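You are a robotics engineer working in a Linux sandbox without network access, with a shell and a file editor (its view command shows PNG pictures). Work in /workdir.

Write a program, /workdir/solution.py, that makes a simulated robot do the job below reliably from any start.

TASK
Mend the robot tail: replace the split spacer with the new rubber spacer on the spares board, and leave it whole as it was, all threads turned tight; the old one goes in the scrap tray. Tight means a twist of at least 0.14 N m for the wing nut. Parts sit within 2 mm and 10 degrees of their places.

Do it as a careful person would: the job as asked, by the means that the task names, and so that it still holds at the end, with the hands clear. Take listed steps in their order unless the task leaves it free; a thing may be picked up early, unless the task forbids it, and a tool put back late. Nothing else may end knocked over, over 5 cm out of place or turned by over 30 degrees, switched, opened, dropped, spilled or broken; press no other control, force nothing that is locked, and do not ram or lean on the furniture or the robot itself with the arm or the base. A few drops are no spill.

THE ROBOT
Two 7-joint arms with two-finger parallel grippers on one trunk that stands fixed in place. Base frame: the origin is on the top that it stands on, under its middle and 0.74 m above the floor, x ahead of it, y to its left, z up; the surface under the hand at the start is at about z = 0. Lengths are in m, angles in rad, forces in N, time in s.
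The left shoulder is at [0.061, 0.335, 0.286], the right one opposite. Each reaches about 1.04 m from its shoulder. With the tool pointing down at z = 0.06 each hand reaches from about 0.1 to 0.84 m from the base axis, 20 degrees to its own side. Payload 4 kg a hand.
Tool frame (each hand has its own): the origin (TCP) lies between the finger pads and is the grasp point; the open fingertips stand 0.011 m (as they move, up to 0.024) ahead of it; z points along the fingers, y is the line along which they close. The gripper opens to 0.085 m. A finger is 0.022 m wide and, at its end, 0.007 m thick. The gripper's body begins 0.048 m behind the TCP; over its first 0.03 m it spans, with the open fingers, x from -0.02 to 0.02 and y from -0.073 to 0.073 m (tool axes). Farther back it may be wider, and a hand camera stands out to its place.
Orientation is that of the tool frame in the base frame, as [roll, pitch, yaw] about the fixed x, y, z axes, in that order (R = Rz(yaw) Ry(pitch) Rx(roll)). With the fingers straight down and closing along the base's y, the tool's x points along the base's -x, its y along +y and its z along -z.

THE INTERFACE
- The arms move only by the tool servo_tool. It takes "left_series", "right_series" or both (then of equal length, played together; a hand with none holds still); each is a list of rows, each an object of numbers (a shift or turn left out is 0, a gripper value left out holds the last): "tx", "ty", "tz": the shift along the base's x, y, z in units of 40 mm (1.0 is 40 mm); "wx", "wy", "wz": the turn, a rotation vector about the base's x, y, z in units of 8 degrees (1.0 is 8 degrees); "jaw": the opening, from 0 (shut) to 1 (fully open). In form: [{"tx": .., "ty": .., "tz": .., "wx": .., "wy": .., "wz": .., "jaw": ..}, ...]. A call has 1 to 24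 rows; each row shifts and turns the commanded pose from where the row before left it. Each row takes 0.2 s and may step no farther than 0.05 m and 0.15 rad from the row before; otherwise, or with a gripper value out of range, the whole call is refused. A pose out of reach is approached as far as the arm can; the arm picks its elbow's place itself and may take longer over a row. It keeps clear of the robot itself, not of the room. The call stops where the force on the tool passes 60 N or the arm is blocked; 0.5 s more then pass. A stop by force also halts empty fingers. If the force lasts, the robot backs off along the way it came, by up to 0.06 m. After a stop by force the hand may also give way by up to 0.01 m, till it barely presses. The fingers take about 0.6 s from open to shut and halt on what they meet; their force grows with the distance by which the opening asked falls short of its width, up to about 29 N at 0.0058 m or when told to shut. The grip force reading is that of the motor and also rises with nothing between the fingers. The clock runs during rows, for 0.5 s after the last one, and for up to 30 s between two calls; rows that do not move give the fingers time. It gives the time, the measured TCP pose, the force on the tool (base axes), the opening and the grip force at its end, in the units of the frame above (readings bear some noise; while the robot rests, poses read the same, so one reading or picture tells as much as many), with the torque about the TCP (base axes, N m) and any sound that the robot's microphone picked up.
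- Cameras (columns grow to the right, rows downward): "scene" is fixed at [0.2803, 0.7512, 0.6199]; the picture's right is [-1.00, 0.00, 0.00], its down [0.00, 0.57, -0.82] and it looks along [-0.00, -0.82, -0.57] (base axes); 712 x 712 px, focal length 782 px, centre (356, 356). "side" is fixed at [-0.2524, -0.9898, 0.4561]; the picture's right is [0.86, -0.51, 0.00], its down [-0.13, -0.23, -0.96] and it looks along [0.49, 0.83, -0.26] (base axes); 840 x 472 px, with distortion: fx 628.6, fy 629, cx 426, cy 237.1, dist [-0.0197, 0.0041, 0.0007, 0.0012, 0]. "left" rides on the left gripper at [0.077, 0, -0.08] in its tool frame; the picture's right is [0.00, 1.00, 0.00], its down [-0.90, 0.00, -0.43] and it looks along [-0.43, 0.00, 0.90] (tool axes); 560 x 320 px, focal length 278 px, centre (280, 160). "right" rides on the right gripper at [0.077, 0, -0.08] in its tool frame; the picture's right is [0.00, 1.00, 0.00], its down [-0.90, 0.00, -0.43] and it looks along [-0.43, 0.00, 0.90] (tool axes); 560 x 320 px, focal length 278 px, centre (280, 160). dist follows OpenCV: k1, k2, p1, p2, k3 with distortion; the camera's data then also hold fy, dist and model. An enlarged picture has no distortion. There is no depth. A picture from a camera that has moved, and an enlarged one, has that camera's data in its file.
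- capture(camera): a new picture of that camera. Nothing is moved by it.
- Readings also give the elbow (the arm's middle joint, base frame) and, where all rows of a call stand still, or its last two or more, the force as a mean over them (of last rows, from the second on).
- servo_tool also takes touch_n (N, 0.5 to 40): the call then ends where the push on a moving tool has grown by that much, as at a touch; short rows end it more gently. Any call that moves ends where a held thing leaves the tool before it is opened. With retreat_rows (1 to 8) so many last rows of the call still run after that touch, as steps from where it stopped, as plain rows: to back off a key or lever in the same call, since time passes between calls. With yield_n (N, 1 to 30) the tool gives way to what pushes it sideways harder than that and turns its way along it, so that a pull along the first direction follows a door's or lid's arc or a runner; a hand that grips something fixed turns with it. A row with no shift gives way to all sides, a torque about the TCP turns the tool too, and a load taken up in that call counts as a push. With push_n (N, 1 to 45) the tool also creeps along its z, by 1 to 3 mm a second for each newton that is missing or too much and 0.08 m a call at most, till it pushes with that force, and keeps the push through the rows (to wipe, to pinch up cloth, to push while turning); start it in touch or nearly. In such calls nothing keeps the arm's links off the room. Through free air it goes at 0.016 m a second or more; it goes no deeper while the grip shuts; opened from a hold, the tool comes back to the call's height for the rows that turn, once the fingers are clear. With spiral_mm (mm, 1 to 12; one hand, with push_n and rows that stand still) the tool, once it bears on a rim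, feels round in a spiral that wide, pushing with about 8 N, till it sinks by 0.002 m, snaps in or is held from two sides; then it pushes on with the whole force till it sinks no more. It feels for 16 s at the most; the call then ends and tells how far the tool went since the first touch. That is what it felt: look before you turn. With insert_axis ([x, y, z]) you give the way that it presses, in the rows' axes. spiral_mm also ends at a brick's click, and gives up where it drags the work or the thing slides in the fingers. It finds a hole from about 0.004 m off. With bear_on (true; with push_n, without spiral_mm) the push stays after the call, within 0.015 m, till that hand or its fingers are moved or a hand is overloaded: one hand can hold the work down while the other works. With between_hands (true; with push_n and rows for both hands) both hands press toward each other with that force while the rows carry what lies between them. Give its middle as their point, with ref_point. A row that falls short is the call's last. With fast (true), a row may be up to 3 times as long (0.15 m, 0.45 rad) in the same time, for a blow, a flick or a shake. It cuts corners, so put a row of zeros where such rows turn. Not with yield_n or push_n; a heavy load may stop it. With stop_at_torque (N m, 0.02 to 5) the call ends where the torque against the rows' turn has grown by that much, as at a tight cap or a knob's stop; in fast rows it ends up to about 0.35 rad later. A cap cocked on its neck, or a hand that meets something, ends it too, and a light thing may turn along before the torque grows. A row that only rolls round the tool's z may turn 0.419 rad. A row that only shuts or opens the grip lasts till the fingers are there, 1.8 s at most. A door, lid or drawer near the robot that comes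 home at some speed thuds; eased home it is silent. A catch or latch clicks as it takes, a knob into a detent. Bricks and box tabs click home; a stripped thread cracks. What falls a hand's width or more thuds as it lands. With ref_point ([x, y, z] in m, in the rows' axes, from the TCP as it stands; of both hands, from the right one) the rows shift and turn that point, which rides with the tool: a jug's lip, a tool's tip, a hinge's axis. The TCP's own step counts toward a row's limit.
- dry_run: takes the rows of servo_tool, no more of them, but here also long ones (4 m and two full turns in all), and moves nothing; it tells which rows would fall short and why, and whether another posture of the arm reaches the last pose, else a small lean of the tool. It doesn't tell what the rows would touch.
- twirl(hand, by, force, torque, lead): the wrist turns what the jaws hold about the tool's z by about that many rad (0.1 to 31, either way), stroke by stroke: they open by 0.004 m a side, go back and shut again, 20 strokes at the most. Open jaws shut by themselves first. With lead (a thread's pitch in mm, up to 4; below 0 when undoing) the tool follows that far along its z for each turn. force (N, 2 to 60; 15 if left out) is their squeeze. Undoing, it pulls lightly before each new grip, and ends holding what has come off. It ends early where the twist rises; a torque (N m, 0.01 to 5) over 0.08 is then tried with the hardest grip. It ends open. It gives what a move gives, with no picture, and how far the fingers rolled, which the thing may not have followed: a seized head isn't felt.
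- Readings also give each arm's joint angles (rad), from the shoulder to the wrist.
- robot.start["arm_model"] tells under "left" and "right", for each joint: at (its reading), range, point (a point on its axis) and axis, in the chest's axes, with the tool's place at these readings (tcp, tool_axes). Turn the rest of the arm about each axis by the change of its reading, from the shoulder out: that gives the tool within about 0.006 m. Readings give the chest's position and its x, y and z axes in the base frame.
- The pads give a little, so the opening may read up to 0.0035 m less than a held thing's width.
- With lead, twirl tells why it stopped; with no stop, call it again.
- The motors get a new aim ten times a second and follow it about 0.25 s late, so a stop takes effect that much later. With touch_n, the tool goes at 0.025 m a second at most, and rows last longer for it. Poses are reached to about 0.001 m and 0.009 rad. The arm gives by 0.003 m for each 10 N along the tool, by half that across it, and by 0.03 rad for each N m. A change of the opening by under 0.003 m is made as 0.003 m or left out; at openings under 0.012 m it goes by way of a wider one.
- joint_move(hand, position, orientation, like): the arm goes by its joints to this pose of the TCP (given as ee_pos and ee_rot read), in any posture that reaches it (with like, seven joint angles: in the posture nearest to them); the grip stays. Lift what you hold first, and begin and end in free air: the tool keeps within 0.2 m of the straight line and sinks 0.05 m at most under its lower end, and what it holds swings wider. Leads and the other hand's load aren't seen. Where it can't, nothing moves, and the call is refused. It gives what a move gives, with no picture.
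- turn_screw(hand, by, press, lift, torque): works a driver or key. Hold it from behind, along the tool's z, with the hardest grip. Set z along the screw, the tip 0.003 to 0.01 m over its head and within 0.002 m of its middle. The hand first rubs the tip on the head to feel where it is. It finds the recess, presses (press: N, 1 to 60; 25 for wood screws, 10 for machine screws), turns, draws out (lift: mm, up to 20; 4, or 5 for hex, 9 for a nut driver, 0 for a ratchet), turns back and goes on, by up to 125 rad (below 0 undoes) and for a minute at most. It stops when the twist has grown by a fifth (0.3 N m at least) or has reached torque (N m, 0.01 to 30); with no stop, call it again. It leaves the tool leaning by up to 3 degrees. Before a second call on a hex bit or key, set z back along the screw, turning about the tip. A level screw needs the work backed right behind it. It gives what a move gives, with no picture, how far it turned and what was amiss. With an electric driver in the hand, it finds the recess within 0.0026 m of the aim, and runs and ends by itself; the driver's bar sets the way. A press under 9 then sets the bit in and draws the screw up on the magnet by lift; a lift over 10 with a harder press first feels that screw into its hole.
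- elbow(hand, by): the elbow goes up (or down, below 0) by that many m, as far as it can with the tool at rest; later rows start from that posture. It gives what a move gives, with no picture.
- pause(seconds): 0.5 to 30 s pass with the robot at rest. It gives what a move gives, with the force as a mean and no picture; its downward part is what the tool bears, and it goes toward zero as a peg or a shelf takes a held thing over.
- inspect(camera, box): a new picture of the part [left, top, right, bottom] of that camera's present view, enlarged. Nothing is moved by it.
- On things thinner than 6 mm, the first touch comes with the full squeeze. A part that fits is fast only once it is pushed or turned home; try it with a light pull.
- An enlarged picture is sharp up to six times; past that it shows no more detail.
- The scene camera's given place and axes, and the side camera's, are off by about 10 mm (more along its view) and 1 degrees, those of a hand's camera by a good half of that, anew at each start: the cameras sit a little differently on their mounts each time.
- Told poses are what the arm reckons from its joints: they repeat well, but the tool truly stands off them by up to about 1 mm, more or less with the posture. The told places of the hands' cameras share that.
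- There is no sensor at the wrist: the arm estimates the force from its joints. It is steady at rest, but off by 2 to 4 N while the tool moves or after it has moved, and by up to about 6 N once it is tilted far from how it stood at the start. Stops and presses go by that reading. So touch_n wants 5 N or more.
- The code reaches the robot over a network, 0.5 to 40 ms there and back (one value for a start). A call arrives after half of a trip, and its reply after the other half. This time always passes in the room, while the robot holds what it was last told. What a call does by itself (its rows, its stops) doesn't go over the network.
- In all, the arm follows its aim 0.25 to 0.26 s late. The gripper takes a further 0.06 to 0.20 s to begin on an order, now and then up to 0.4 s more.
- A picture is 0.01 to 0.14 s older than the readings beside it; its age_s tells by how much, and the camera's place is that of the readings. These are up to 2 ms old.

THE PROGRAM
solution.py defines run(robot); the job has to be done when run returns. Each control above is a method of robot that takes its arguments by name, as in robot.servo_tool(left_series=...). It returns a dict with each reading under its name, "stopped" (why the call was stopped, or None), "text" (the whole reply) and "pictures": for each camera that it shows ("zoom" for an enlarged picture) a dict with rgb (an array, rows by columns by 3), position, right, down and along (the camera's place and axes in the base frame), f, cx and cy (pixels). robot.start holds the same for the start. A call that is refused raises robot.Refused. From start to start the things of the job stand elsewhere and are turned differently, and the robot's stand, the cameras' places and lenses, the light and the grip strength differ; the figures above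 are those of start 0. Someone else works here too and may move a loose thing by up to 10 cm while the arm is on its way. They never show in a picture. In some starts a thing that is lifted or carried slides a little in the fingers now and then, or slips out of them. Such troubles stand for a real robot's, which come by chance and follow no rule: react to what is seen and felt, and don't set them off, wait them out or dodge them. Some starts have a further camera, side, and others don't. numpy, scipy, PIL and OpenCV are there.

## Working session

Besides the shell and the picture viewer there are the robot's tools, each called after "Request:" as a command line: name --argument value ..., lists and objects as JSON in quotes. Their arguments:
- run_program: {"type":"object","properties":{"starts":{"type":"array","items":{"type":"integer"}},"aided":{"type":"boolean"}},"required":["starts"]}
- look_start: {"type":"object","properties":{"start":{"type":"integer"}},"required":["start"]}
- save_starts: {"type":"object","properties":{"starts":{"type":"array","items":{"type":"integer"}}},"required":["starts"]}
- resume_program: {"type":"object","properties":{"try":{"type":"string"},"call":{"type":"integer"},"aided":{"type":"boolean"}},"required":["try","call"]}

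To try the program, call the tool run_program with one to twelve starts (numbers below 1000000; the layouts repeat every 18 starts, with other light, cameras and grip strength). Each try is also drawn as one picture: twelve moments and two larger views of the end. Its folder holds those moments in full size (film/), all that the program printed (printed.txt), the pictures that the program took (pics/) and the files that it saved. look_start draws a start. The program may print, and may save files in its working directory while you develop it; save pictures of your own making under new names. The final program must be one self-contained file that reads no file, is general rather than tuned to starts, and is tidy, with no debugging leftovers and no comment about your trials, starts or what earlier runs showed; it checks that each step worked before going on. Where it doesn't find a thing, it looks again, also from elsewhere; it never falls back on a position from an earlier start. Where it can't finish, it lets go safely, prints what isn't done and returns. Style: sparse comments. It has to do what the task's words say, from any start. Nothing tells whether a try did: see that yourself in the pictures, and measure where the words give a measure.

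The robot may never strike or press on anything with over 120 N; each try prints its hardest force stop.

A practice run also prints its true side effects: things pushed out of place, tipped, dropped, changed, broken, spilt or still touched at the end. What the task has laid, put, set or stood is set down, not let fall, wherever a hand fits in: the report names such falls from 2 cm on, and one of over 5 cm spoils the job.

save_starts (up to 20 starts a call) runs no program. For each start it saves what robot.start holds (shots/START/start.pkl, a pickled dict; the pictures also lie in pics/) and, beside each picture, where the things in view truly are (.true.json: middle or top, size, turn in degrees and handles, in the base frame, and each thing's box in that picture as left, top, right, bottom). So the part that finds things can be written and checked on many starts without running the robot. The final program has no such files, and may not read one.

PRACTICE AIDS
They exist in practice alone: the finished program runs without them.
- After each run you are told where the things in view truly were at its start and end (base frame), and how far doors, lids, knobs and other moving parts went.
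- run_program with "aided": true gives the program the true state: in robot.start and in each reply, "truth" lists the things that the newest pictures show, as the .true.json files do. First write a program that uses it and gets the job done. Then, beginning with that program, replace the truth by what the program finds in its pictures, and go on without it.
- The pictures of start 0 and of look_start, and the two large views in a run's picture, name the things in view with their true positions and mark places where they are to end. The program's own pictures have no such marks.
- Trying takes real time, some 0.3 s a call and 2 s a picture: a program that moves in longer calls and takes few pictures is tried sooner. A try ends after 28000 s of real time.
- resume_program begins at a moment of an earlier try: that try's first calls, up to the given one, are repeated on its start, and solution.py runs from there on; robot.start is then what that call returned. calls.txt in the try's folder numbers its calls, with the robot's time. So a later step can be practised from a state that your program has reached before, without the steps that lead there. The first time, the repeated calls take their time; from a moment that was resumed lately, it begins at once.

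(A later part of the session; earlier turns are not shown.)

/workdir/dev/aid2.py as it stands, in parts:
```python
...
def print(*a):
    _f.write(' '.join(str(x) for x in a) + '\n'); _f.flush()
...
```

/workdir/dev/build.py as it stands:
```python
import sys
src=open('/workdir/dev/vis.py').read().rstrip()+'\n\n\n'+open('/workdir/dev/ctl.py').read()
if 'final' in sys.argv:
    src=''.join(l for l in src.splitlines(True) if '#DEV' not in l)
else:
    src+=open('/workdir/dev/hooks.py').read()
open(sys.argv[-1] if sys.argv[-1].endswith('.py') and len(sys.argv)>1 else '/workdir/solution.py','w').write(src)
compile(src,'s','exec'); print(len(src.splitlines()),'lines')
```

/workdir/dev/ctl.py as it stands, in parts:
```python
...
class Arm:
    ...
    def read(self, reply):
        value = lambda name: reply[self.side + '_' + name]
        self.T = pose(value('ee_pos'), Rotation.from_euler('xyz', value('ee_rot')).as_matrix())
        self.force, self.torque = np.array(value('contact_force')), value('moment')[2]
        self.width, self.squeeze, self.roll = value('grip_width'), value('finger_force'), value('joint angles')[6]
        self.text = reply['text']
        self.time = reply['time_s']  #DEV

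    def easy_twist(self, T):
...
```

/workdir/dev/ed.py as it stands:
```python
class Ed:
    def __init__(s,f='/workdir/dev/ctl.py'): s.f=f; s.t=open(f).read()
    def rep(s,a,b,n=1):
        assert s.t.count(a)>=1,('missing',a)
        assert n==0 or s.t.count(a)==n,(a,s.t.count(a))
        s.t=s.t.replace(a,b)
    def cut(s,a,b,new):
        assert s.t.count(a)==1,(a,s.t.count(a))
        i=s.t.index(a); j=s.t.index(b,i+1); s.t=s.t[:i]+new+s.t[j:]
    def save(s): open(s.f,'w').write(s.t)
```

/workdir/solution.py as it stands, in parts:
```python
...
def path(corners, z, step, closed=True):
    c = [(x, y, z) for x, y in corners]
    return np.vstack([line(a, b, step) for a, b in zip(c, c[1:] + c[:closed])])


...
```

```bash
cd /workdir; sed -n 470,900p dev/ctl.py
```

```text
        except OutOfReach:
            if self.arm.T[2, 3] < 0.3:
                raise
        self.arm.read(self.robot.joint_move(hand='left', position=[0.22, 0.12, 0.4], orientation=[PI, 0, PI + 0.1], like=[0.9, -0.2, 0, 1.7, 0, 1.6, 2.2]))
        self.arm.aim = self.arm.T

    def hover(self, p, z, turn=0.0):
        """Point the hand at a place on the table from about this far, from straight above if it can, turning it by about so much."""
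        now, options = self.arm.twist(self.arm.aim), []
        for twist, pitch, more in product(TURNS, (0, 0.3, 0.6), (0, 0.05, 0.1, 0.15, 0.2)):
            T = hand_pose((p[0], p[1], 0), twist, pitch) @ pose(-Z * (z + more))
            sight = apply(inv(self.stand), np.linspace(p, (T @ self.mount)[:3, 3], 20))
            hidden = ((norm(sight[:, :2], axis=1) < 0.04) & (sight[:, 2] < 0.17)).sum()
            options.append((0.1 * abs(abs(self.arm.twist(T) - now) - turn) + 5 * more + 2 * pitch + hidden * (hidden < 8), T))
        self.travel(self.choose(options, self.terrain() + 0.02, self.arm.width))

    # ------------------------------------------------------------ looking

    def picture(self, points=None, margin=0.012):
        """The hand camera's whole view, or the part of it round these points."""
        if points is None:
            picture = self.robot.capture(camera='left')['pictures']['left']
        else:
            whole = View(self.robot.start['pictures']['left'], np.zeros(3), self.mount, 0)
            whole.hand = self.arm.T
            whole.set_mount(self.mount)
            uv, aspect = whole.project(points), whole.size / whole.size[1]
            half = (np.ptp(uv, axis=0) / 2 / aspect).max() + margin * whole.f / norm(points.mean(0) - whole.eye)
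            half = aspect * np.clip(half, whole.size[1] / 10, whole.size[1] / 2)
            centre = np.clip((uv.min(0) + uv.max(0)) / 2, half, whole.size - half)
            picture = self.robot.inspect(camera='left', box=np.int32(np.r_[centre - half, centre + half]).tolist())['pictures']['zoom']
        return View(picture, self.arm.T[:3, 3], self.mount, self.arm.width)

    def known_things(self, view, but=None):
        things = [part.points() for part in self.loose_parts(but)]
        if self.held:
            things.append(self.held.points(view.hand @ self.in_hand))
        things.append(apply(self.stand, PLATE.marks[:, :3] * MM * 1.1))
        for radius, height in TAIL_PROFILE:
            things.append(apply(self.stand, np.vstack([ring(radius - 0.004, z, 0.01)[:, :3] for z in (0, height)])))
        return things

    def map_table(self):
        view = self.picture()
        self.table.note(view, self.known_things(view))
        return view

    def survey(self):
        views = []
        for y in (0.12, -0.16):
            self.rise(0.4)
            self.arm.move(hand_pose((0.22, y, 0.4), 0.1))
            views.append(self.picture())
        return views

    def move_stand(self, T):
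        for part in self.parts:
            if part.on_tail:
                part.pose = T @ inv(self.stand) @ part.pose
        self.stand = T

    def occluders(self, view):
        return [(self.held.shape, view.hand @ self.in_hand)] if self.held else []

    def fit_plate(self, view, T, yaws, span):
        guesses = [T @ upright((0, 0), 0, yaw) for yaw in yaws]
        score, T = locate(view, PLATE, guesses, span, (0.01, 0.01, 3e-4, 1e-4, 1e-4, 0.1), self.occluders(view))
        return score, upright(T[:2, 3], 0, yaw_of(T))

    def fin_side(self, views, T):
        """The stand's pose turned by quarters till its x axis points along the fins."""
        quarters = [T @ upright((0, 0), 0, k * PI / 2) for k in range(4)]
        return max(quarters, key=lambda Q: sum(slide(view, FINS, Q, 0.002, self.occluders(view))[0] for view in views))

    def rough_stand(self, views):
        place = upright(self.table.stand_place(views))
        return max((self.fit_plate(view, place, np.arange(9) * PI / 18, 0.035) for view in views), key=lambda fit: fit[0])[1]

    def calibrate(self, stand):
        """Find the tail and the camera's true mount together, from five sides."""
        middle = self.arm.easy_twist(hand_pose(stand[:3, 3], 0))
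        yaws, views, found = np.arange(9) * PI / 18, [], []
        for turn, aside, z in ((-PI / 2, 0.05, 0.3), (-PI / 2, 0, 0.245), (0, 0, 0.245), (PI / 2, 0, 0.245), (PI / 2, -0.05, 0.3)):
            goal = hand_pose(stand[:3, 3] + Z * z, middle + turn) @ pose(Y * aside)
            if not views:
                self.arm.move(at_height(goal, 0.36))
            self.arm.move(goal)
            view = self.picture(apply(stand, np.vstack([PLATE.marks[:, :3] * MM, Z * 0.205])), 0.02)
            plate_score, stand = locate(view, PLATE, [stand @ upright((0, 0), 0, yaw) for yaw in yaws], 0.025, (0.01, 0.01, 0.005, 0.01, 0.01, 0.1))
            tip_score, tip = locate(view, self.tip.shape, [raised(stand, self.tip.seat)], 0.015, (0.01, 0.01, 0.005, 0.01, 0.01, 1e-4))
            note('cal', plate_score, tip_score, stand[:3, 3], tip[:3, 3]); sketch(view, 'cal', (PLATE, stand), (self.tip.shape, tip))  #DEV
            if min(plate_score, tip_score) < 0.45:
                raise Mishap('the tail is not where it seemed')
            views.append(view)
            found += [matches(view, PLATE, stand, 2.5), matches(view, self.tip.shape, tip, 2.5)]
            stand, yaws = upright(stand[:2, 3], 0, yaw_of(stand)), [0]
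        self.mount, stand = self.fit_mount(views, found, stand)
        self.stand = self.fin_side(views, stand)

    def fit_mount(self, views, found, stand):
        """The mount and the stand's pose that agree best with the edges of the plate and the tip in all these views."""
        sigma = np.array([0.005] * 3 + [0.01] * 3 + [0.01, 0.01, 0.05, 0.001, 0.001])

        def sights(x):
            d = x * sigma
            T = stand @ upright(d[6:8], 0, d[8])
            for view in views:
                view.set_mount(nudged(CAMERA, d[:6]))
                yield view, PLATE, T @ upright(d[9:])
                yield view, self.tip.shape, raised(T, self.tip.seat)

        def errors(x):
            return np.concatenate([misfit(view, T, edges) for (view, _, T), edges in zip(sights(x), found)])

        x = np.zeros(11)
        for scales in ((100, 30, 10, 5, 3, 2, 2), (2, 2), (2, 2)):
            x = solve(errors, x, 0.3 * np.concatenate([edges[3] for edges in found]), scales)
            found = [matches(view, shape, T, 4) for view, shape, T in sights(x)]
        note('mount', x * sigma * 1000, np.array([agreement(edges, 2.5) for edges in found]))  #DEV
        if min(agreement(edges, 2.5) for edges in found) < 0.35:
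            raise Mishap('the tail moved while it was measured')
        d = x * sigma
        return nudged(CAMERA, d[:6]), stand @ upright(d[6:8], 0, d[8])

    def see_stand(self):
        """Measure the stand from over it; look for it afresh if it has been moved."""
        for _ in range(3):
            view = self.picture(apply(self.stand, PLATE.marks[:, :3] * MM), 0.025)
            score, T = self.fit_plate(view, self.stand, np.arange(-2, 3) * 0.1, 0.02)
            note('stand', score, T[:2, 3] - self.stand[:2, 3], np.degrees(yaw_of(T))); sketch(view, 'stand', (PLATE, T))  #DEV
            if score > 0.5:
                return self.move_stand(T)
            back = self.arm.aim
            views = self.survey()
            place = self.rough_stand(views)[:3, 3]
            self.arm.move(hand_pose(place + 0.3 * Z, self.arm.easy_twist(hand_pose(place, 0))))
            view = self.picture(apply(upright(place), PLATE.marks[:, :3] * MM), 0.035)
            score, T = self.fit_plate(view, upright(place), np.arange(9) * PI / 18, 0.025)
            if score > 0.5:
                self.move_stand(self.fin_side(views + [view], T))
                for view in views:
                    self.table.note(view, self.known_things(view))
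                raise Mishap('the tail has been moved')
            self.travel(back)
        raise Mishap('the tail is not to be seen')

    def see_rod(self):
        self.see_stand()
        view = self.picture(apply(self.stand, [Z * 0.16, Z * ROD_TOP]))
        score, T = locate(view, ROD, [self.stand], 0.002, (0.002, 0.002, 1e-5, 1e-5, 1e-5, 1e-4), self.occluders(view))
        note('rod', score, T[:2, 3] - self.stand[:2, 3]); sketch(view, 'rod', (ROD, T))  #DEV
        if score > 0.4 and norm(T[:2, 3] - self.stand[:2, 3]) < 0.002:
            self.move_stand(upright(T[:2, 3], 0, yaw_of(self.stand)))

    def looks_right(self, view, part, score, T, others=()):
        """Whether a fit has the part's outline and colour."""
        inside = hull(view.project(part.points(T)), view.rgb.shape[:2])
        orange = (self.table.classify(view.rgb[inside][::7]) == ORANGE).mean() if inside.any() else 0.0
        least = 0.45 if part is not self.nut else 0.36 if T[2, 2] > 0.7 else 0.3
        good = score > least and (orange > 0.25) == (part.colour == ORANGE)
        note('fit', part.name, good, score, orange, T[:3, 3], np.degrees(T[:2, 2]), np.degrees(yaw_of(T)), truth(part, T)); sketch(view, part.name, (part.shape, T, others))  #DEV
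        return good

    def stands_out(self, view, part, score, T):
        """Whether a fit is a thing of its own in the part's colour, rather than a piece of something larger."""
        inside = view.colour(apply(T, part.filling))
        own = inside[self.table.classify(inside) == part.colour]
        in_sight = len(view.outline(part.shape, T, [(PLATE, self.stand)])[0]) > 0.7 * len(view.outline(part.shape, T)[0])
        if len(own) <= part.purity * len(inside) or not in_sight:
            return False
        body, r = hull(view.project(part.points(T)), view.rgb.shape[:2]), int(0.008 * view.f / norm(T[:3, 3] - view.eye))
        around = view.rgb[morph(body, cv2.MORPH_DILATE, 2 * r + 1) & ~morph(body, cv2.MORPH_DILATE, r + 1)]
        label = self.table.classify(around)
        alike = (label == part.colour) & (abs(np.log((around.mean(1) + 8) / (np.median(own.mean(1)) + 8))) < 0.35)
        note('   stands out', len(own) / len(inside), alike.mean(), np.bincount(label).max() / len(label))  #DEV
        if np.bincount(label).max() > 0.7 * len(label):
            return alike.mean() < 0.35
        return alike.mean() < 0.13 and score > 0.45

    def fit(self, view, part, guesses, span, sigma, others=(), afresh=False):
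        """The part's best fit in a picture, or None."""
        groups = [list(group) for _, group in groupby(guesses, lambda T: round(T[2, 2], 1))]
        fits = [locate(view, part.shape, group, span, part.leeway(sigma), others, keep=min(6, 2 + len(group) // 4)) for group in groups]
        worth = lambda fit: fit[0] - 20 * min(0.006, abs(part.bottom(fit[1]) - self.floors(part, fit[1])).min())
        score, T = max(fits, key=worth)
        if afresh:
            score, T = max((score, T), locate(view, part.shape, part.poses_near(T, view.eye), 0.003, part.leeway(sigma), others, keep=6), key=worth)
        gap, sight = part.bottom(T) - self.floors(part, T).max(), view.eye - apply(T, part.shape.middle)
        if T[2, 2] < 0.3 and gap < 0.012:
            T = pose(sight * -gap / sight[2]) @ T
        return T if self.looks_right(view, part, score, T, others) and (not afresh or self.stands_out(view, part, score, T)) else None

    def floors(self, part, T):
        """The heights of the table and of the board, tray or plate under a part."""
        middle = apply(T, part.shape.middle)
        on_plate = abs(apply(inv(self.stand), middle))[:2].max() < 0.052
        return np.array([0, 0.008 * self.table.covers(BOARD, middle), 0.004 * self.table.covers(TRAY, middle), 0.014 * on_plate])

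    def see(self, part):
        """Measure a part where it is believed to be; False if it isn't there."""
        view = self.picture(part.points(), 0.016)
        if part.on_tail:
            T = self.fit(view, part, [part.pose], 0.008, (0.005, 0.005, 0.001, 0.02, 0.02, 0.2), [(ROD, self.stand)])
            if T is None or abs(T[2, 3] - part.pose[2, 3]) > 0.004:
                return False
            self.move_stand(pose(np.r_[T[:2, 3] - self.stand[:2, 3], 0]) @ self.stand)
        else:
            T = self.fit(view, part, [part.pose], 0.012, (0.005, 0.005, 0.002, 0.05, 0.05, 0.2), [(PLATE, self.stand)])
        if T is not None:
            part.pose = self.levelled(part, T)
        return T is not None

    def levelled(self, part, T):
        """A pose that is level within the measuring error, made exactly so."""
        if T[2, 2] < np.cos(0.09):
            return T
        middle = apply(T, part.shape.middle)
        return upright(middle, middle[2] - part.shape.middle[2], yaw_of(T))

    def see_hold(self):
        """Measure how the held part sits in the fingers."""
        part = self.held
        view = self.picture(part.points(self.arm.T @ self.in_hand), 0.014)
        was = view.hand @ self.in_hand
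        pads = view.hand @ pose(Z * 0.018)
        slid = [pads @ pose(R=rot(Y * a)) @ inv(pads) @ raised(was, dz) for a in np.arange(-3, 4) * 0.17 for dz in (-0.004, 0, 0.005)]
        fits = []
        for shape in SQUEEZED.get(part.shape, [part.shape]):
            score, T = locate(view, shape, [was], 0.003, part.leeway((0.004, 0.004, 1e-4, 0.005, 0.005, 0.15)))
            fits.append((score + 0.05, T))
            fits.append(locate(view, shape, slid, 0.008, part.leeway((0.004, 0.004, 0.003, 0.1, 0.1, 0.2)), keep=5))
        score, T = max(fits, key=lambda fit: fit[0])
        note('   fits', np.array([f[0] for f in fits]))  #DEV
        if not self.looks_right(view, part, score, T):
            self.unload()
            raise Mishap('the %s was not seen in the fingers' % part.name)
        note('hold', part.name, (inv(view.hand) @ T)[:3, 3] - self.in_hand[:3, 3], np.degrees(rotvec((inv(was) @ T)[:3, :3])))  #DEV
        self.in_hand = inv(view.hand) @ T

    def find_on_tail(self, part):
        """Look for a part on the rod, and for a small one perched beside it."""
        if any(p.on_tail and p is not part and p.seat >= part.seat for p in self.parts):
            return False
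        self.hover(self.stand[:3, 3], 0.25)
        self.see_stand()
        heights = np.r_[np.arange(part.seat, ROD_TOP, 0.004), ROD_TOP]
        yaws = np.arange(0, part.period, PI / 8) if part.period else [0]
        view = self.picture(np.vstack([part.points(raised(self.stand, z)) for z in heights[[0, -1]]]), 0.012 if part.disc else 0.018)
        guesses = [self.stand @ upright((0, 0), z, yaw) for z in heights for yaw in yaws]
        T = self.fit(view, part, guesses, 0.001, (0.001, 0.001, 0.003, 0.05, 0.05, 0.2), [(ROD, self.stand)])
        part.on_tail = T is not None and norm(T[:2, 3] - self.stand[:2, 3]) < 0.003 and T[2, 3] > part.seat - 0.003
        if not part.on_tail:
            guesses = [self.stand @ upright(xy, z - 2.5 * MM, yaw) for xy in ring(0.012, 0, 1) for z in {self.nut.seat, part.seat} for yaw in yaws]
            T = None if part.disc else self.fit(view, part, guesses, 0.004, (0.003, 0.003, 0.002, 0.05, 0.05, 0.2), [(ROD, self.stand)])
        if T is not None:
            part.pose = self.levelled(part, T)
        return T is not None

    def candidates(self, view, part):
        """Places of patches in a whole picture that have about the part's colour and size."""
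        label = self.table.labels(view, self.known_things(view, part))
        mask = label == ORANGE if part.colour == ORANGE else (label == GREY) | (label == OTHER)
        places = []
        for blob in blobs(morph(morph(mask, cv2.MORPH_CLOSE, 3), cv2.MORPH_OPEN, 2), 8):
            P = view.ground(np.argwhere(blob)[:, ::-1].astype(float), 0.01)
            around = label[morph(blob, cv2.MORPH_DILATE, 15) & ~blob]
            in_the_open = distance_to(P.mean(0))[~self.table.tall].min() < 0.025 and np.isin(around, (WOOD, BOARD, TRAY, UNSEEN)).mean() > 0.45
            if 0.012 < np.ptp(P, axis=0).max() < 0.08 and in_the_open:
                places.append(P.mean(0))
        return places

    def likely_places(self, part, views):
        """Where a part may be, as one look after another suggests; then doubtful far places; last, round the foot of the tail."""
        tail, last = self.stand[:3, 3], [] if part.pose is None else [part.middle]
        lookouts = last + [tail + d for d in ((0, 0.12, 0), (0, -0.12, 0), (0.1, 0.25, 0), (0.05, -0.28, 0))] + [(0.25, 0.2, 0), (0.25, -0.1, 0)]
        nearness, later = lambda p: sum(norm((p - q)[:2]) for q in last), []
        for view in list(views) + lookouts:
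            if not isinstance(view, View):
                try:
                    self.hover(view, 0.28)
                except NoRoom:
                    continue
                view = self.map_table()
            note('candidates', np.array(self.candidates(view, part))); sketch(view, 'seek')  #DEV
            for p in sorted(self.candidates(view, part), key=nearness):
                if part.colour == ORANGE or nearness(p) < 0.22:
                    yield p
                else:
                    later.append(p)
        yield from sorted(later, key=nearness)
        yield from sorted(tail + ring(0.055, 0.015, 1)[:, :3], key=nearness)

    def find(self, part, views=()):
        """Look for a part: on the rod, round its last place, then all over the table."""
        if part.pose is not None and norm(part.middle[:2] - self.stand[:2, 3]) < 0.03 and self.find_on_tail(part):
            return
        part.on_tail, tried = False, []
        for p in self.likely_places(part, views):
            own, other = (norm(p[:2] - arm.shoulder[:2]) for arm in (self.arm, self.other_arm))
            looks = sum(norm(p - q) < 0.02 for q in tried)
            if looks > 1 or not 0.1 < own < 0.88 or other < 0.1 or p[0] < 0.02:
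                continue
            tried.append(p)
            try:
                self.hover(p, 0.12, looks * PI / 2)
            except NoRoom:
                continue
            view = self.picture(p + np.array([-X, X, -Y, Y]) * 0.025, 0.015)
            T = self.fit(view, part, part.rests(p), 0.02, (0.005, 0.005, 0.003, 0.1, 0.1, 0.2), [(PLATE, self.stand)], afresh=True)
            if T is not None and all(norm(apply(T, part.shape.middle) - other.middle) > 0.008 for other in self.loose_parts(part)):
                part.pose = self.levelled(part, T)
                return
        raise Mishap('the %s is not to be found' % part.name)

    def see_tray(self):
        """The middle of the tray's floor, with x along its length."""
        for attempt in range(3):
            cells = GRID[self.table.outline(TRAY)]
            if len(cells):
                self.hover(cells.mean(0), 0.24)
                view = self.map_table()
                label = self.table.labels(view, self.known_things(view)[-5:])
                for blob in blobs(morph(label == TRAY, cv2.MORPH_CLOSE, 5), 1000)[:1]:
                    rim = view.ground(np.argwhere(blob)[:, ::-1].astype(float), 0.027)
                    centre, size, angle = cv2.minAreaRect(np.float32(rim[:, :2]))
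                    note('tray', centre, size, angle); sketch(view, 'tray')  #DEV
                    if min(size) > 0.08 and max(size) > 0.1:
                        return upright(centre, 0.004, np.radians(angle) + PI / 2 * (size[1] > size[0]))
            if attempt or not len(cells):
                for view in self.survey():
                    self.table.note(view, self.known_things(view))
        raise Mishap('the scrap tray is not to be found')

    # ------------------------------------------------------------ taking and setting down

    def seats(self, part):
        """The poses that a part may have on the tail, each with its cost."""
        turns = [0] if part.period == 2 * PI else TURNS
        cost = lambda turn: 2 * abs(wrap(turn, PI / 2)) if part.shape is SPACER else 0.3 * abs(turn) if part.period else 0
        return [(cost(turn), self.stand @ upright((0, 0), part.seat, turn)) for turn in turns]

    def goals(self, part, place):
        """Some of the poses in which a part may end, to judge its grips by."""
        if place == self.put_on:
            return [T for _, T in self.seats(part)[::3]]
        tray = GRID[self.table.outline(TRAY)]
        return [upright(tray.mean(0), 0, turn) for turn in TURNS[::3]] if place == self.scrap and len(tray) else []

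    def approach(self, part, goals=()):
        """Bring the open hand over a part and measure it from there; gives the grip."""
        for _ in range(3):
            later = lambda G: min([self.arm.strain(goal @ G) for goal in goals] + [5]) if goals and part.stands else 0
            to_rod = Z * 0 if part.is_low or part.on_tail else apply(inv(part.pose), self.stand[:3, 3]) * (1, 1, 0)
            options = [(cost + later(G) + 1000 * abs(to_rod @ G[:3, 1]), part.pose @ G) for cost, G in part.grips()]
            T = self.choose(options, self.terrain(part, part.is_low), part.width)
            was = part.pose
            self.travel(raised(T, 0.055) if part.is_low else at_height(T, 0.245))
            self.arm.jaws(part.width + 0.014)
            if not self.see(part):
                self.find(part)
            elif norm(part.pose[:3, 3] - was[:3, 3]) < 0.006 and norm(rotvec((inv(was) @ part.pose)[:3, :3])) < 0.12:
                return inv(was) @ T
        raise Mishap('the %s does not stay in its place' % part.name)

    def descend(self, T):
        """Lower the open fingers round a part."""
        self.arm.move(at_height(T, self.arm.aim[2, 3]))
        if self.arm.feel(T[2, 3] + 0.008) > 0.003:
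            raise Mishap('something is under the fingers')
        self.arm.settle(raised(T, 0.006))
        if self.arm.feel(T[2, 3], step=0.003) > 2.5 * MM:
            raise Mishap('something is under the fingers')

    def holds(self, part):
        return -0.0045 < self.arm.width - part.width < 0.0015 and self.arm.squeeze > 3

    def take(self, part, goals):
        arm = self.arm
        if part is self.nut and part.on_tail:
            self.spin_nut(2 * PI * max(1, round((THREAD_START - part.pose[2, 3]) / PITCH) + 0.3))
        if part.is_low and self.table.covers(TRAY, part.middle):
            self.tray = self.see_tray()
        for cramped in (False, True):
            try:
                if part.disc and not part.stands:
                    self.topple(part)
                grip = self.approach(part, goals)
                break
            except NoRoom:
                if cramped or not part.is_low:
                    raise
                self.fetch(part)
        self.descend(part.pose @ grip)
        arm.jaws(part.width - 0.0045 if part.shape is SPACER else 0)
        note('gripped', part.name, arm.width, arm.squeeze, (inv(part.pose @ grip) @ arm.T)[:3, 3], arm.force)  #DEV
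        if not self.holds(part):
            raise Mishap('the fingers missed the %s' % part.name)
        if not part.period:
            part.pose = part.pose @ upright((0, 0), 0, np.arctan2(-grip[0, 1], grip[1, 1]))
        self.held, self.in_hand = part, inv(arm.T) @ part.pose
        self.in_hand[1, 3] -= apply(self.in_hand, part.shape.middle)[1]
        if part.on_tail:
            self.draw_off(part)
        else:
            arm.move(raised(arm.aim, 0.04), step=0.012)

    def fetch(self, part):
        """Grab a part anyhow where there is no room for a proper grip, and put it in the open."""
        arm, points, options = self.arm, part.points(), []
        frame, width = upright(part.middle, max(0, points[:, 2].min())), 2 * part.shape.radius
        H, hand = self.terrain(part), hand_points(width + 0.006)
        for turn, pitch, tips, back in product(TURNS, np.arange(-4, 5) * 0.22, (1.5 * MM, 4 * MM), (-0.006, 0, 0.006)):
            T = frame @ part.grip(turn, pitch, tips) @ pose(X * back)
            tight = min(6, -300 * min(0, self.clearance(T, H, hand)))
            options.append((2 * abs(pitch) + 300 * tips + 200 * abs(back) + 50 * np.ptp(points @ T[:3, 1]) + tight, T))
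        T = self.choose(options, self.terrain(part, margin=0), width - 0.008, margin=0)
        self.travel(raised(T, 0.055))
        arm.jaws(width + 0.006)
        self.descend(T)
        arm.jaws(0)
        note('fetched', part.name, arm.width)  #DEV
        if arm.width < 0.003:
            raise Mishap('the fingers missed the %s' % part.name)
        self.held, self.in_hand = part, inv(arm.T) @ part.pose
        arm.move(raised(arm.aim, 0.04), step=0.012)
        self.unload()
        self.find(part)

    def topple(self, part):
        """Push over a disc that stands on its rim."""
        arm, H = self.arm, self.terrain(part)
```

```bash
cd /workdir; sed -n 900,1310p dev/ctl.py
```

```text
        arm, H = self.arm, self.terrain(part)
        frames = [upright(part.middle, part.middle[2] + 0.006, part.heading + turn) for turn in (0, PI)]
        frames = [F for F in frames if not H[distance_to(apply(F, 0.025 * X)) < 0.025].any()]
        T = self.choose([(0, F @ hand_pose((-0.023, 0, reach_of(0)), turn)) for F in frames for turn in (-PI / 2, PI / 2)], H, 0)
        self.travel(raised(T, 0.04))
        arm.jaws(0)
        self.descend(T)
        arm.push(pose(1.1 * (part.middle - T[:3, 3]) * (1, 1, 0)) @ T, step=0.005, touch_n=8)
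        arm.move(raised(arm.aim, 0.05), step=0.02)
        arm.jaws(0.05)
        self.find(part)

    def draw_off(self, part):
        arm, start, load = self.arm, self.arm.aim, self.arm.force[2]
        clear = start[2, 3] + ROD_TOP + 0.012 - part.pose[2, 3]
        if part is self.tip:
            arm.push(raised(start, 0.012), step=0.004)
            free = arm.force[2] > load - 8
        else:
            free = arm.feel(clear, force=8) < 0.004
        note('drawn', free, arm.force, arm.text[-40:])  #DEV
        if not free:
            arm.feel(start[2, 3])
            self.release()
            raise Mishap('the %s sticks on the rod' % part.name)
        part.on_tail = False
        arm.move(at_height(arm.aim, clear + 0.01), step=0.015)

    def release(self, spread=0.014):
        self.held.pose = self.arm.T @ self.in_hand
        width, self.held = max(self.held.width, self.arm.width), None
        self.arm.jaws(width + spread)

    def set_down(self, place, ground=0.0, spread=0.014):
        """Lower the held part from over its place till the ground bears it, and let go."""
        arm, part = self.arm, self.held
        self.travel(raised(place @ inv(self.in_hand), 0.05))
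        self.see_hold()
        goal = place @ inv(self.in_hand)
        goal = raised(goal, max(0, ground - apply(goal, finger_points(arm.width))[:, 2].min()))
        arm.move(raised(goal, 0.04))
        short = arm.feel(goal[2, 3] - 0.004, force=6, step=0.004, slack=0.007)
        note('set down', part.name, short - 0.004, arm.force)  #DEV
        if short > 0.008:
            raise Mishap('something is under the %s' % part.name)
        self.release(spread)
        part.pose = self.levelled(part, part.pose)
        arm.move(raised(arm.aim, 0.055), step=0.02)

    def unload(self):
        """Let go just over the bare table, however the part may sit in the fingers."""
        arm, part = self.arm, self.held
        self.in_hand = inv(part.grip(0))
        goal = self.free_spot(part) @ inv(self.in_hand)
        self.travel(raised(goal, 0.05))
        arm.feel(goal[2, 3], force=6, step=0.004, slack=0.007)
        for _ in range(2):
            arm.jaws(arm.width + 0.003)
        self.release(0.01)
        arm.move(raised(arm.aim, 0.055), step=0.02)

    def resting(self, part):
        """How to set the held part down: upright, as nearly so as the hand can lean, or else as it lay."""
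        pitch = np.arctan2(self.in_hand[0, 2], -self.in_hand[2, 2])
        lean = np.clip(pitch, *LEAN)
        if abs(pitch - lean) > part.slack and not part.upside_down:
            return part.at_origin(rot(-Z * part.heading) @ part.pose[:3, :3])
        return np.eye(4) if pitch == lean else part.at_origin((hand_pose((0, 0, 0), 0, lean) @ self.in_hand)[:3, :3])

    def free_spot(self, part):
        room, H = self.table.room(), self.terrain()
        reach = distance_to(self.arm.shoulder)
        for other in self.loose_parts():
            room = np.minimum(room, distance_to(other.middle) - (0.04 if other is self.new else 0.022))
        tail = distance_to(self.stand[:3, 3])
        cost = tail + 4 * np.maximum(0, 0.055 - room) + 2 * np.maximum(0, 0.3 - reach) + 2 * np.maximum(0, reach - 0.6)
        cost[(room < 0.038) | (tail < 0.135) | (reach < 0.255) | (reach > 0.7) | (GRID[..., 0] < 0.135)] = np.inf
        options, now = [], self.arm.twist(self.arm.aim)
        rest = self.resting(part)
        for _ in range(5 if self.in_hand[2, 2] < -0.9 else 20):
            best = np.unravel_index(cost.argmin(), cost.shape)
            for place in (upright(GRID[best], 0, turn) for turn in TURNS):
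                T = place @ rest @ inv(self.in_hand)
                later = self.regrip_strain(part, place, H) if rest[2, 2] < 0.7 else 0
                options.append((10 * cost[best] + 0.1 * abs(self.arm.twist(T) - now) + later, T))
            cost[distance_to(GRID[best]) < 0.04] = np.inf
        lowest = apply(rest @ inv(self.in_hand), finger_points(part.width))[:, 2].min()
        return self.choose(options, H + min(lowest, 0) - 0.003, part.width) @ self.in_hand

    def regrip_strain(self, part, place, H):
        """How awkward it would be to stand up a part that lies along this place's x."""
        T = place @ part.grip(PI, LEAN[0], MM)
        return min(20, 2 * self.arm.strain(T)) if self.clearance(T, cv2.dilate(H, np.ones((7, 7))), hand_points(part.width + 0.014)) > 0 else 20

    def lay_aside(self, part):
        for _ in range(3):
            try:
                place = self.free_spot(part)
            except NoRoom:
                self.unload()
                raise
            goal = place @ inv(self.in_hand)
            self.travel(at_height(goal, 0.2) @ pose(-0.02 * X))
            self.map_table()
            if self.table.room()[distance_to(place[:3, 3]) < CELL].max() > 0.033:
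                break
        self.set_down(place)
        if not self.see(part):
            self.find(part)

    def scrap(self, part):
        tray = self.tray = self.see_tray()
        poses = [tray @ upright((0, 0), 0, turn) @ inv(self.in_hand) for turn in TURNS]
        H = self.terrain()
        H[self.table.outline(TRAY) & (abs(apply(inv(tray), GRID)[..., :2]) > (0.06, 0.05)).any(-1)] = 0
        goal = self.choose([(3 * abs(T[:3, 1] @ tray[:3, 1]), T) for T in poses], H - 0.008, part.width - 0.006)
        self.set_down(goal @ self.in_hand, tray[2, 3], 0.008)
        if not self.see(part):
            self.find(part)

    # ------------------------------------------------------------ putting together

    def put_on(self, part):
        arm = self.arm
        options = [(cost, seat @ inv(self.in_hand)) for cost, seat in self.seats(part)]
        seat = inv(self.stand) @ self.choose(options, self.terrain(tail=False), part.width) @ self.in_hand
        goal = lambda z, shift=0: at_height(pose(shift * np.ones(3)) @ self.stand @ seat, z) @ inv(self.in_hand)
        for forward, sideways in ((0, 0), (0, 0), (1.2, 0), (-1.2, 0), (0, 1.2), (0, -1.2)):
            ahead = np.cross(goal(0)[:3, 1], -Z)
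            look = goal(ROD_TOP + 0.038, -0.035 * ahead)
            self.travel(look @ pose(R=rot(Y * max(0, -np.arcsin(look[2, 0])))))
            self.see_hold()
            if apply(inv(self.in_hand), finger_points(arm.width))[:, 2].min() < -1.5 * MM:
                self.lay_aside(part)
                raise Mishap('the %s has slid in the fingers' % part.name)
            self.see_rod()
            shift = (forward * ahead + sideways * goal(0)[:3, 1]) * MM
            arm.move(goal(ROD_TOP + 0.016, shift), step=0.02)
            arm.settle(goal(ROD_TOP + 0.004, shift), step=0.01)
            if self.press_tip(goal(part.seat)) if part is self.tip else self.slide_down(part, goal):
                part.on_tail = True
                self.release()
                part.pose = at_height(self.stand @ seat, THREAD_START if part is self.nut else part.seat)
                arm.move(at_height(arm.aim, 0.245), step=0.02)
                if not self.see(part):
                    self.find(part)
                return
            arm.feel(goal(ROD_TOP + 0.015)[2, 3], force=10)
        raise Mishap('the %s does not go onto the rod' % part.name)

    def slide_down(self, part, goal):
        arm = self.arm
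        rest = THREAD_START if part is self.nut else part.seat
        bottom = goal(rest)[2, 3] - 0.003
        above = arm.feel(bottom, force=6, step=0.004, slack=4.5 * MM) - 0.003
        note('slid', part.name, above, arm.force)  #DEV
        enough = 0.012 if part.shape is SPACER else 0.003
        for turn in (0.05, -0.1, 0.05):
            if above < enough - 1.5 * MM or rest + above > ROD_TOP - 0.003:
                break
            arm.push(self.stand @ upright((0, 0), 0, turn) @ inv(self.stand) @ arm.aim)
            above = arm.feel(bottom, force=9, step=0.003, slack=4.5 * MM) - 0.003
            note('slid', part.name, above, arm.force)  #DEV
        return above < enough

    def press_tip(self, home):
        arm = self.arm
        for _ in range(2):
            arm.push(at_height(arm.aim, home[2, 3] - 0.006), step=0.003, touch_n=20)
            note('pressed', arm.T[2, 3] - home[2, 3], arm.force, arm.text[-60:])  #DEV
            if 'snap' in arm.text or arm.T[2, 3] < home[2, 3] + 1.5 * MM:
                return True
        return False

    # ------------------------------------------------------------ the wing nut

    def nut_hand(self, twist, dz=0.0):
        return hand_pose(np.r_[self.stand[:2, 3], self.nut.pose[2, 3] + dz + self.nut.tips + reach_of(self.nut.width)], twist)

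    def grip_wings(self, direction):
        """Grip the wing tips where the wrist has room to turn this way; gives the twist and the room."""
        arm, nut = self.arm, self.nut
        first = arm.easy_twist(self.nut_hand(0)) - direction * 2.2
        twist = first + direction * ((direction * (yaw_of(nut.pose) + PI / 2 - first) + 0.02) % PI - 0.02)
        arm.jaws(0.05)
        arm.move(self.nut_hand(twist), turn=0.25)
        arm.settle(self.nut_hand(twist))
        arm.jaws(0)
        if abs(arm.width - nut.width) > 0.0015:
            raise Mishap('the fingers missed the wings')
        return twist, min(PI, 4.4 - abs(twist - first))

    def turn_nut(self, twist, by):
        lead = by / (2 * PI) * PITCH
        self.arm.push(self.nut_hand(twist + by, lead * (2 if by < 0 else 1)))
        z = np.clip(self.nut.pose[2, 3] + lead, self.nut.seat, THREAD_START)
        self.nut.pose = upright(self.stand[:2, 3], z, twist + by - PI / 2)

    def spin_nut(self, angle):
        """Turn the nut on the rod, half a turn a stroke; above zero undoes it."""
        arm, direction = self.arm, np.sign(angle)
        grip = self.approach(self.nut)
        self.descend(self.nut.pose @ grip)
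        while abs(angle) > 0.01:
            twist, room = self.grip_wings(direction)
            by = direction * min(room, abs(angle))
            self.turn_nut(twist, by)
            angle -= by
            note('stroke', angle / 2 / PI, arm.width, arm.torque, arm.force, arm.roll)  #DEV
        arm.jaws(0.05)
        arm.move(at_height(arm.aim, 0.245), step=0.02)

    def see_wings(self):
        """The yaws of the nut and of the stand, seen past the fingers; None if they aren't clear."""
        view = self.picture(np.vstack([self.nut.points(), apply(self.stand, PLATE.marks[:, :3] * MM)]), 0.004)
        guesses = [self.nut.pose @ upright((0, 0), 0, yaw) for yaw in (0, 0.15, 0.3)]
        T = self.fit(view, self.nut, guesses, 0.002, (0.002, 0.002, 5e-4, 1e-3, 1e-3, 0.2), [(ROD, self.stand)])
        score, stand = self.fit_plate(view, self.stand, (-0.2, -0.1, 0), 0.004)
        return None if T is None or score < 0.3 else np.array([yaw_of(T), yaw_of(stand)])

    def look_down_on_nut(self, turns):
        """The yaws of the nut, which may have made one of these turns, and of the stand, seen from above."""
        nut = self.nut
        self.arm.move(at_height(self.arm.aim, 0.245), step=0.02)
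        self.see_stand()
        view = self.picture(nut.points(), 0.016)
        guesses = [nut.pose @ upright((0, 0), 0, yaw) for yaw in turns]
        T = self.fit(view, nut, guesses, 0.003, (0.003, 0.003, 0.001, 0.02, 0.02, 0.2), [(ROD, self.stand)])
        if T is None or T[2, 3] > nut.seat + 3 * MM:
            raise Mishap('the wing nut has not run down the thread')
        nut.pose = upright(T[:2, 3], nut.seat, yaw_of(T))
        self.move_stand(upright(T[:2, 3], 0, yaw_of(self.stand)))
        return np.array([yaw_of(T), yaw_of(self.stand)])

    def snug_nut(self):
        """One stroke in small steps; True once the nut lags behind the fingers or takes the stand along."""
        self.descend(self.nut.pose @ self.approach(self.nut))
        twist, room = self.grip_wings(-1)
        first, stopped = self.see_wings(), False
        for turned in np.arange(0.2, room, 0.2):
            self.turn_nut(twist - turned + 0.2, -0.2)
            now = self.see_wings()
            stopped = first is None or now is None or wrap(now[0] - first[0] + turned, PI) > 0.075 or wrap(now[1] - first[1]) < -0.04
            note('  lag', None if first is None or now is None else np.degrees(wrap(now - first + (turned, 0), PI)), self.arm.torque)  #DEV
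            if stopped:
                break
        self.arm.jaws(0.05)
        return stopped

    def tighten_nut(self):
        """Bear on the wings' faces in short strokes; True once the nut holds against more than the twist asked."""
        arm, nut = self.arm, self.nut
        before = self.look_down_on_nut((0, 0.15, 0.3))
        for _ in range(4):
            middle = arm.easy_twist(self.nut_hand(0)) + 0.3
            twist = middle + wrap(yaw_of(nut.pose) - middle, PI)
            self.descend(self.nut_hand(twist, MM))
            arm.jaws(0)
            if abs(arm.width - HUB) > 1.5 * MM:
                raise Mishap('the fingers missed the hub of the wing nut')
            arm.push(self.nut_hand(twist - 0.47, MM), turn=0.07)
            held = arm.torque
            arm.jaws(0.05)
            held -= arm.torque
            after = self.look_down_on_nut(np.arange(5) * -0.12)
            nut_turn, stand_turn = wrap(before - after, PI)
            note('tighten', held, np.degrees(nut_turn), np.degrees(stand_turn))  #DEV
            if nut_turn - stand_turn > 0.3:
                return False
            if held > 1.7 * TIGHT or held > TIGHT and stand_turn > 0.04:
                return True
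            before = after
        return False

    def screw_down(self, attempt):
        nut, turns = self.nut, FREE_TURNS
        if attempt:
            self.find(nut)
            if not self.seated(nut):
                self.bring(nut, self.put_on, self.seated)
            turns = (nut.pose[2, 3] - nut.seat) / PITCH - 0.6
        if turns > 0.2:
            self.spin_nut(-2 * PI * turns)
        self.look_down_on_nut([0])
        for _ in range(8):
            if self.snug_nut() and self.tighten_nut():
                return
            self.arm.move(at_height(self.arm.aim, 0.245), step=0.02)
        raise Mishap('the wing nut does not come tight')

    # ------------------------------------------------------------ the job

    def seated(self, part):
        rest = THREAD_START if part is self.nut else part.seat
        yaw = wrap(yaw_of(part.pose) - yaw_of(self.stand)) if part.period == 2 * PI else 0
        return part.on_tail and part.pose[2, 3] < rest + 1.8 * MM and part.pose[2, 2] > np.cos(0.14) and abs(yaw) < 0.14

    def in_tray(self, part):
        return self.tray is not None and not part.on_tail and (abs(apply(inv(self.tray), part.middle)) < (0.05, 0.04, 0.02)).all()

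    def recover(self):
        """Get clear after a mishap, keeping what is still held."""
        arm = self.arm
        arm.read(self.robot.pause(seconds=1.0))
        arm.aim = arm.T
        if self.held and not self.holds(self.held):
            self.release()
        elif not self.held:
            arm.jaws(max(arm.width, 0.05))
        if arm.aim[0, 3] < 0.08 and arm.aim[2, 3] > 0.1:
            arm.push(pose(X * (0.08 - arm.aim[0, 3])) @ arm.aim, touch_n=8)  # out from beside the robot's post
        if arm.aim[2, 3] < 0.24:
            arm.feel(0.25 if arm.aim[2, 3] > 0.1 else arm.aim[2, 3] + 0.05, force=12)
            arm.aim = arm.T

    def keep_trying(self, step, tries=8):
        for attempt in range(tries):
            try:
                return step(attempt)
            except self.troubles as mishap:
                note('MISHAP', repr(mishap), '' if isinstance(mishap, Mishap) else _tb.format_exc()[-600:])  #DEV
                last = mishap
                try:
                    self.recover()
                    if attempt % 2 and isinstance(mishap, OutOfReach):
                        self.take_posture()
                except self.troubles:
                    continue
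        raise last

    def bring(self, part, place, is_there):
        def step(attempt):
            if attempt and not self.held:
                self.find(part)
                if is_there(part):
                    return
            if not self.held:
                self.take(part, self.goals(part, place))
            for _ in range(5):
                if self.in_hand[2, 2] < (-0.7 if part.shape is SPACER else -0.98):
                    break
                self.lay_aside(part)
                self.take(part, self.goals(part, place))
            else:
                raise Mishap('the %s does not stand up' % part.name)
            place(part)
            if not is_there(part):
                raise Mishap('the %s did not end in its place' % part.name)
        note('=== bring', part.name, place.__name__)  #DEV
        self.keep_trying(step)

    def prepare(self):
        right = self.other_arm
        right.move(at_height(right.aim, 0.4))
        park = hand_pose((0.28, -0.62, 0.42), 0)
        right.move(hand_pose(park[:3, 3], swing_twist(right.aim)[1] + right.easy_twist(park) - right.easy_twist(right.aim)))
        self.take_posture()

        def step(attempt):
            views = self.survey()
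            self.table = Table(views)
            self.calibrate(self.rough_stand(views))
            return views
        views = self.keep_trying(step, 3)
        for part in self.stack + [self.split]:
            part.pose, part.on_tail = raised(self.stand, part.seat), True
        for view in views:
            view.set_mount(self.mount)
            self.table.note(view, self.known_things(view), lasting=True)
        self.keep_trying(lambda attempt: self.find(self.new, views[:2 * (attempt == 0)]), 3)

    def steps(self):
        steps = [('find the tail and the new spacer', self.prepare)]
        for part in self.stack:
            steps.append(('take off the ' + part.name, partial(self.bring, part, self.lay_aside, lambda p: p.is_low)))
        steps.append(('put the split spacer in the scrap tray', partial(self.bring, self.split, self.scrap, self.in_tray)))
        for part in [self.new] + self.stack[::-1]:
            steps.append(('fit the ' + part.name, partial(self.bring, part, self.put_on, self.seated)))
            if part is self.nut:
                steps.append(('tighten the wing nut', partial(self.keep_trying, self.screw_down, 4)))
        return steps

    def withdraw(self):
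        """Set down what is still held and take the hand clear."""
        def step(attempt):
            if self.held:
                self.unload()
            self.rise(0.32)
        self.keep_trying(step, 3)


def run(robot):
    job = Job(robot)
    steps = job.steps()
    try:
        while steps:
            steps[0][1]()
            steps.pop(0)
    except job.troubles as trouble:
        note('GIVE UP', repr(trouble))  #DEV
        print('Stopped: %s. Not done: %s.' % (trouble, '; '.join(name for name, _ in steps)))
    try:
        job.withdraw()
    except job.troubles as trouble:
        print('The hand is not clear: %s.' % trouble)
```

```bash
cd /workdir; cp dev/ctl.py dev/ctl_028.py; python3 dev/build.py final; grep -nE "note\(|sketch|_tb|truth|#DEV|open\(|pickle" solution.py; python3 -m pyflakes solution.py 2>&1 | head; python3 -c "
import ast,re
src=open('solution.py').read()
t=ast.parse(src)
names=[n.name for n in ast.walk(t) if isinstance(n,(ast.FunctionDef,ast.ClassDef))]
for n in set(names):
    if len(re.findall(r'\b'+n+r'\b',src))<2: print('unused',n)
for n in t.body:
    if isinstance(n,ast.Assign):
        for x in ast.walk(n.targets[0]):
            if isinstance(x,ast.Name) and len(re.findall(r'\b'+x.id+r'\b',src))<2: print('unused',x.id)
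attrs=set(re.findall(r'self\.(\w+)',src))
for a in attrs:
    if len(re.findall(r'\.'+a+r'\b',src))<2 and a not in names: print('attr once',a)
print(max(len(l) for l in src.splitlines()))
"; grep -n "#" solution.py; python3 -c "print(6012%18)"
```

```text
1606 lines
549:    def note(self, view, known, lasting=False):
839:        self.table.note(view, self.known_things(view))
933:                    self.table.note(view, self.known_things(view))
1115:                    self.table.note(view, self.known_things(view))
1571:            self.table.note(view, self.known_things(view), lasting=True)
python3.13: No module named pyflakes
attr once roll
155
56:# ---------------------------------------------------------------- shapes (drawn in mm)
172:# ---------------------------------------------------------------- pictures
327:# ---------------------------------------------------------------- arm
489:# ---------------------------------------------------------------- table
591:# ---------------------------------------------------------------- the tail
718:    # ------------------------------------------------------------ getting about
811:    # ------------------------------------------------------------ looking
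1118:    # ------------------------------------------------------------ taking and setting down
1331:    # ------------------------------------------------------------ putting together
1382:    # ------------------------------------------------------------ the wing nut
1495:    # ------------------------------------------------------------ the job
1515:            arm.push(pose(X * (0.08 - arm.aim[0, 3])) @ arm.aim, touch_n=8)  # out from beside the robot's post
0
```

```bash
cd /workdir; python3 - <<'E'
import sys; sys.path.insert(0,'dev')
from ed import Ed
e=Ed('dev/ctl.py') if False else None
p='dev/ctl.py'; s=open(p).read()
a="""        self.width, self.squeeze, self.roll = value('grip_width'), value('finger_force'), value('joint angles')[6]
        self.text = reply['text']
        self.time = reply['time_s']  #DEV
"""
b="""        self.width, self.squeeze, self.text = value('grip_width'), value('finger_force'), reply['text']
        self.time, self.roll = reply['time_s'], value('joint angles')[6]  #DEV
"""
assert a in s
open(p,'w').write(s.replace(a,b))
E
python3 dev/build.py final; grep -n "\.roll\|\.time\b" solution.py; python3 - <<'E'
import ast,builtins,symtable
src=open('/workdir/solution.py').read()
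top=symtable.symtable(src,'s','exec')
g={s.get_name() for s in top.get_symbols() if s.is_assigned() or s.is_imported() or s.is_namespace()}
def walk(t):
    for s in t.get_symbols():
        if s.is_global() and s.is_referenced() and s.get_name() not in g and not hasattr(builtins,s.get_name()): print('undefined',s.get_name(),t.get_name())
        if t.get_type()=='function' and s.is_local() and s.is_assigned() and not s.is_referenced() and not s.get_name().startswith('_'):
            used=any(s.get_name() in [x.get_name() for x in c.get_symbols() if x.is_free()] for c in t.get_children())
            if not used: print('unused local',s.get_name(),t.get_name())
    for c in t.get_children(): walk(c)
walk(top)
E
cp solution.py dev/final_028.py
```

```text
1605 lines
unused local y finger_points
unused local tips finger_points
unused local flank finger_points
unused local wrist hand_points
unused local labels blobs
unused local near __init__
unused local weight grips
unused local frame side_grips
unused local sight poses_near
unused local yaws rests
unused local T rests
unused local radius known_things
unused local pads see_hold
unused local yaws find_on_tail
unused local cost seats
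unused local later approach
unused local to_rod approach
```

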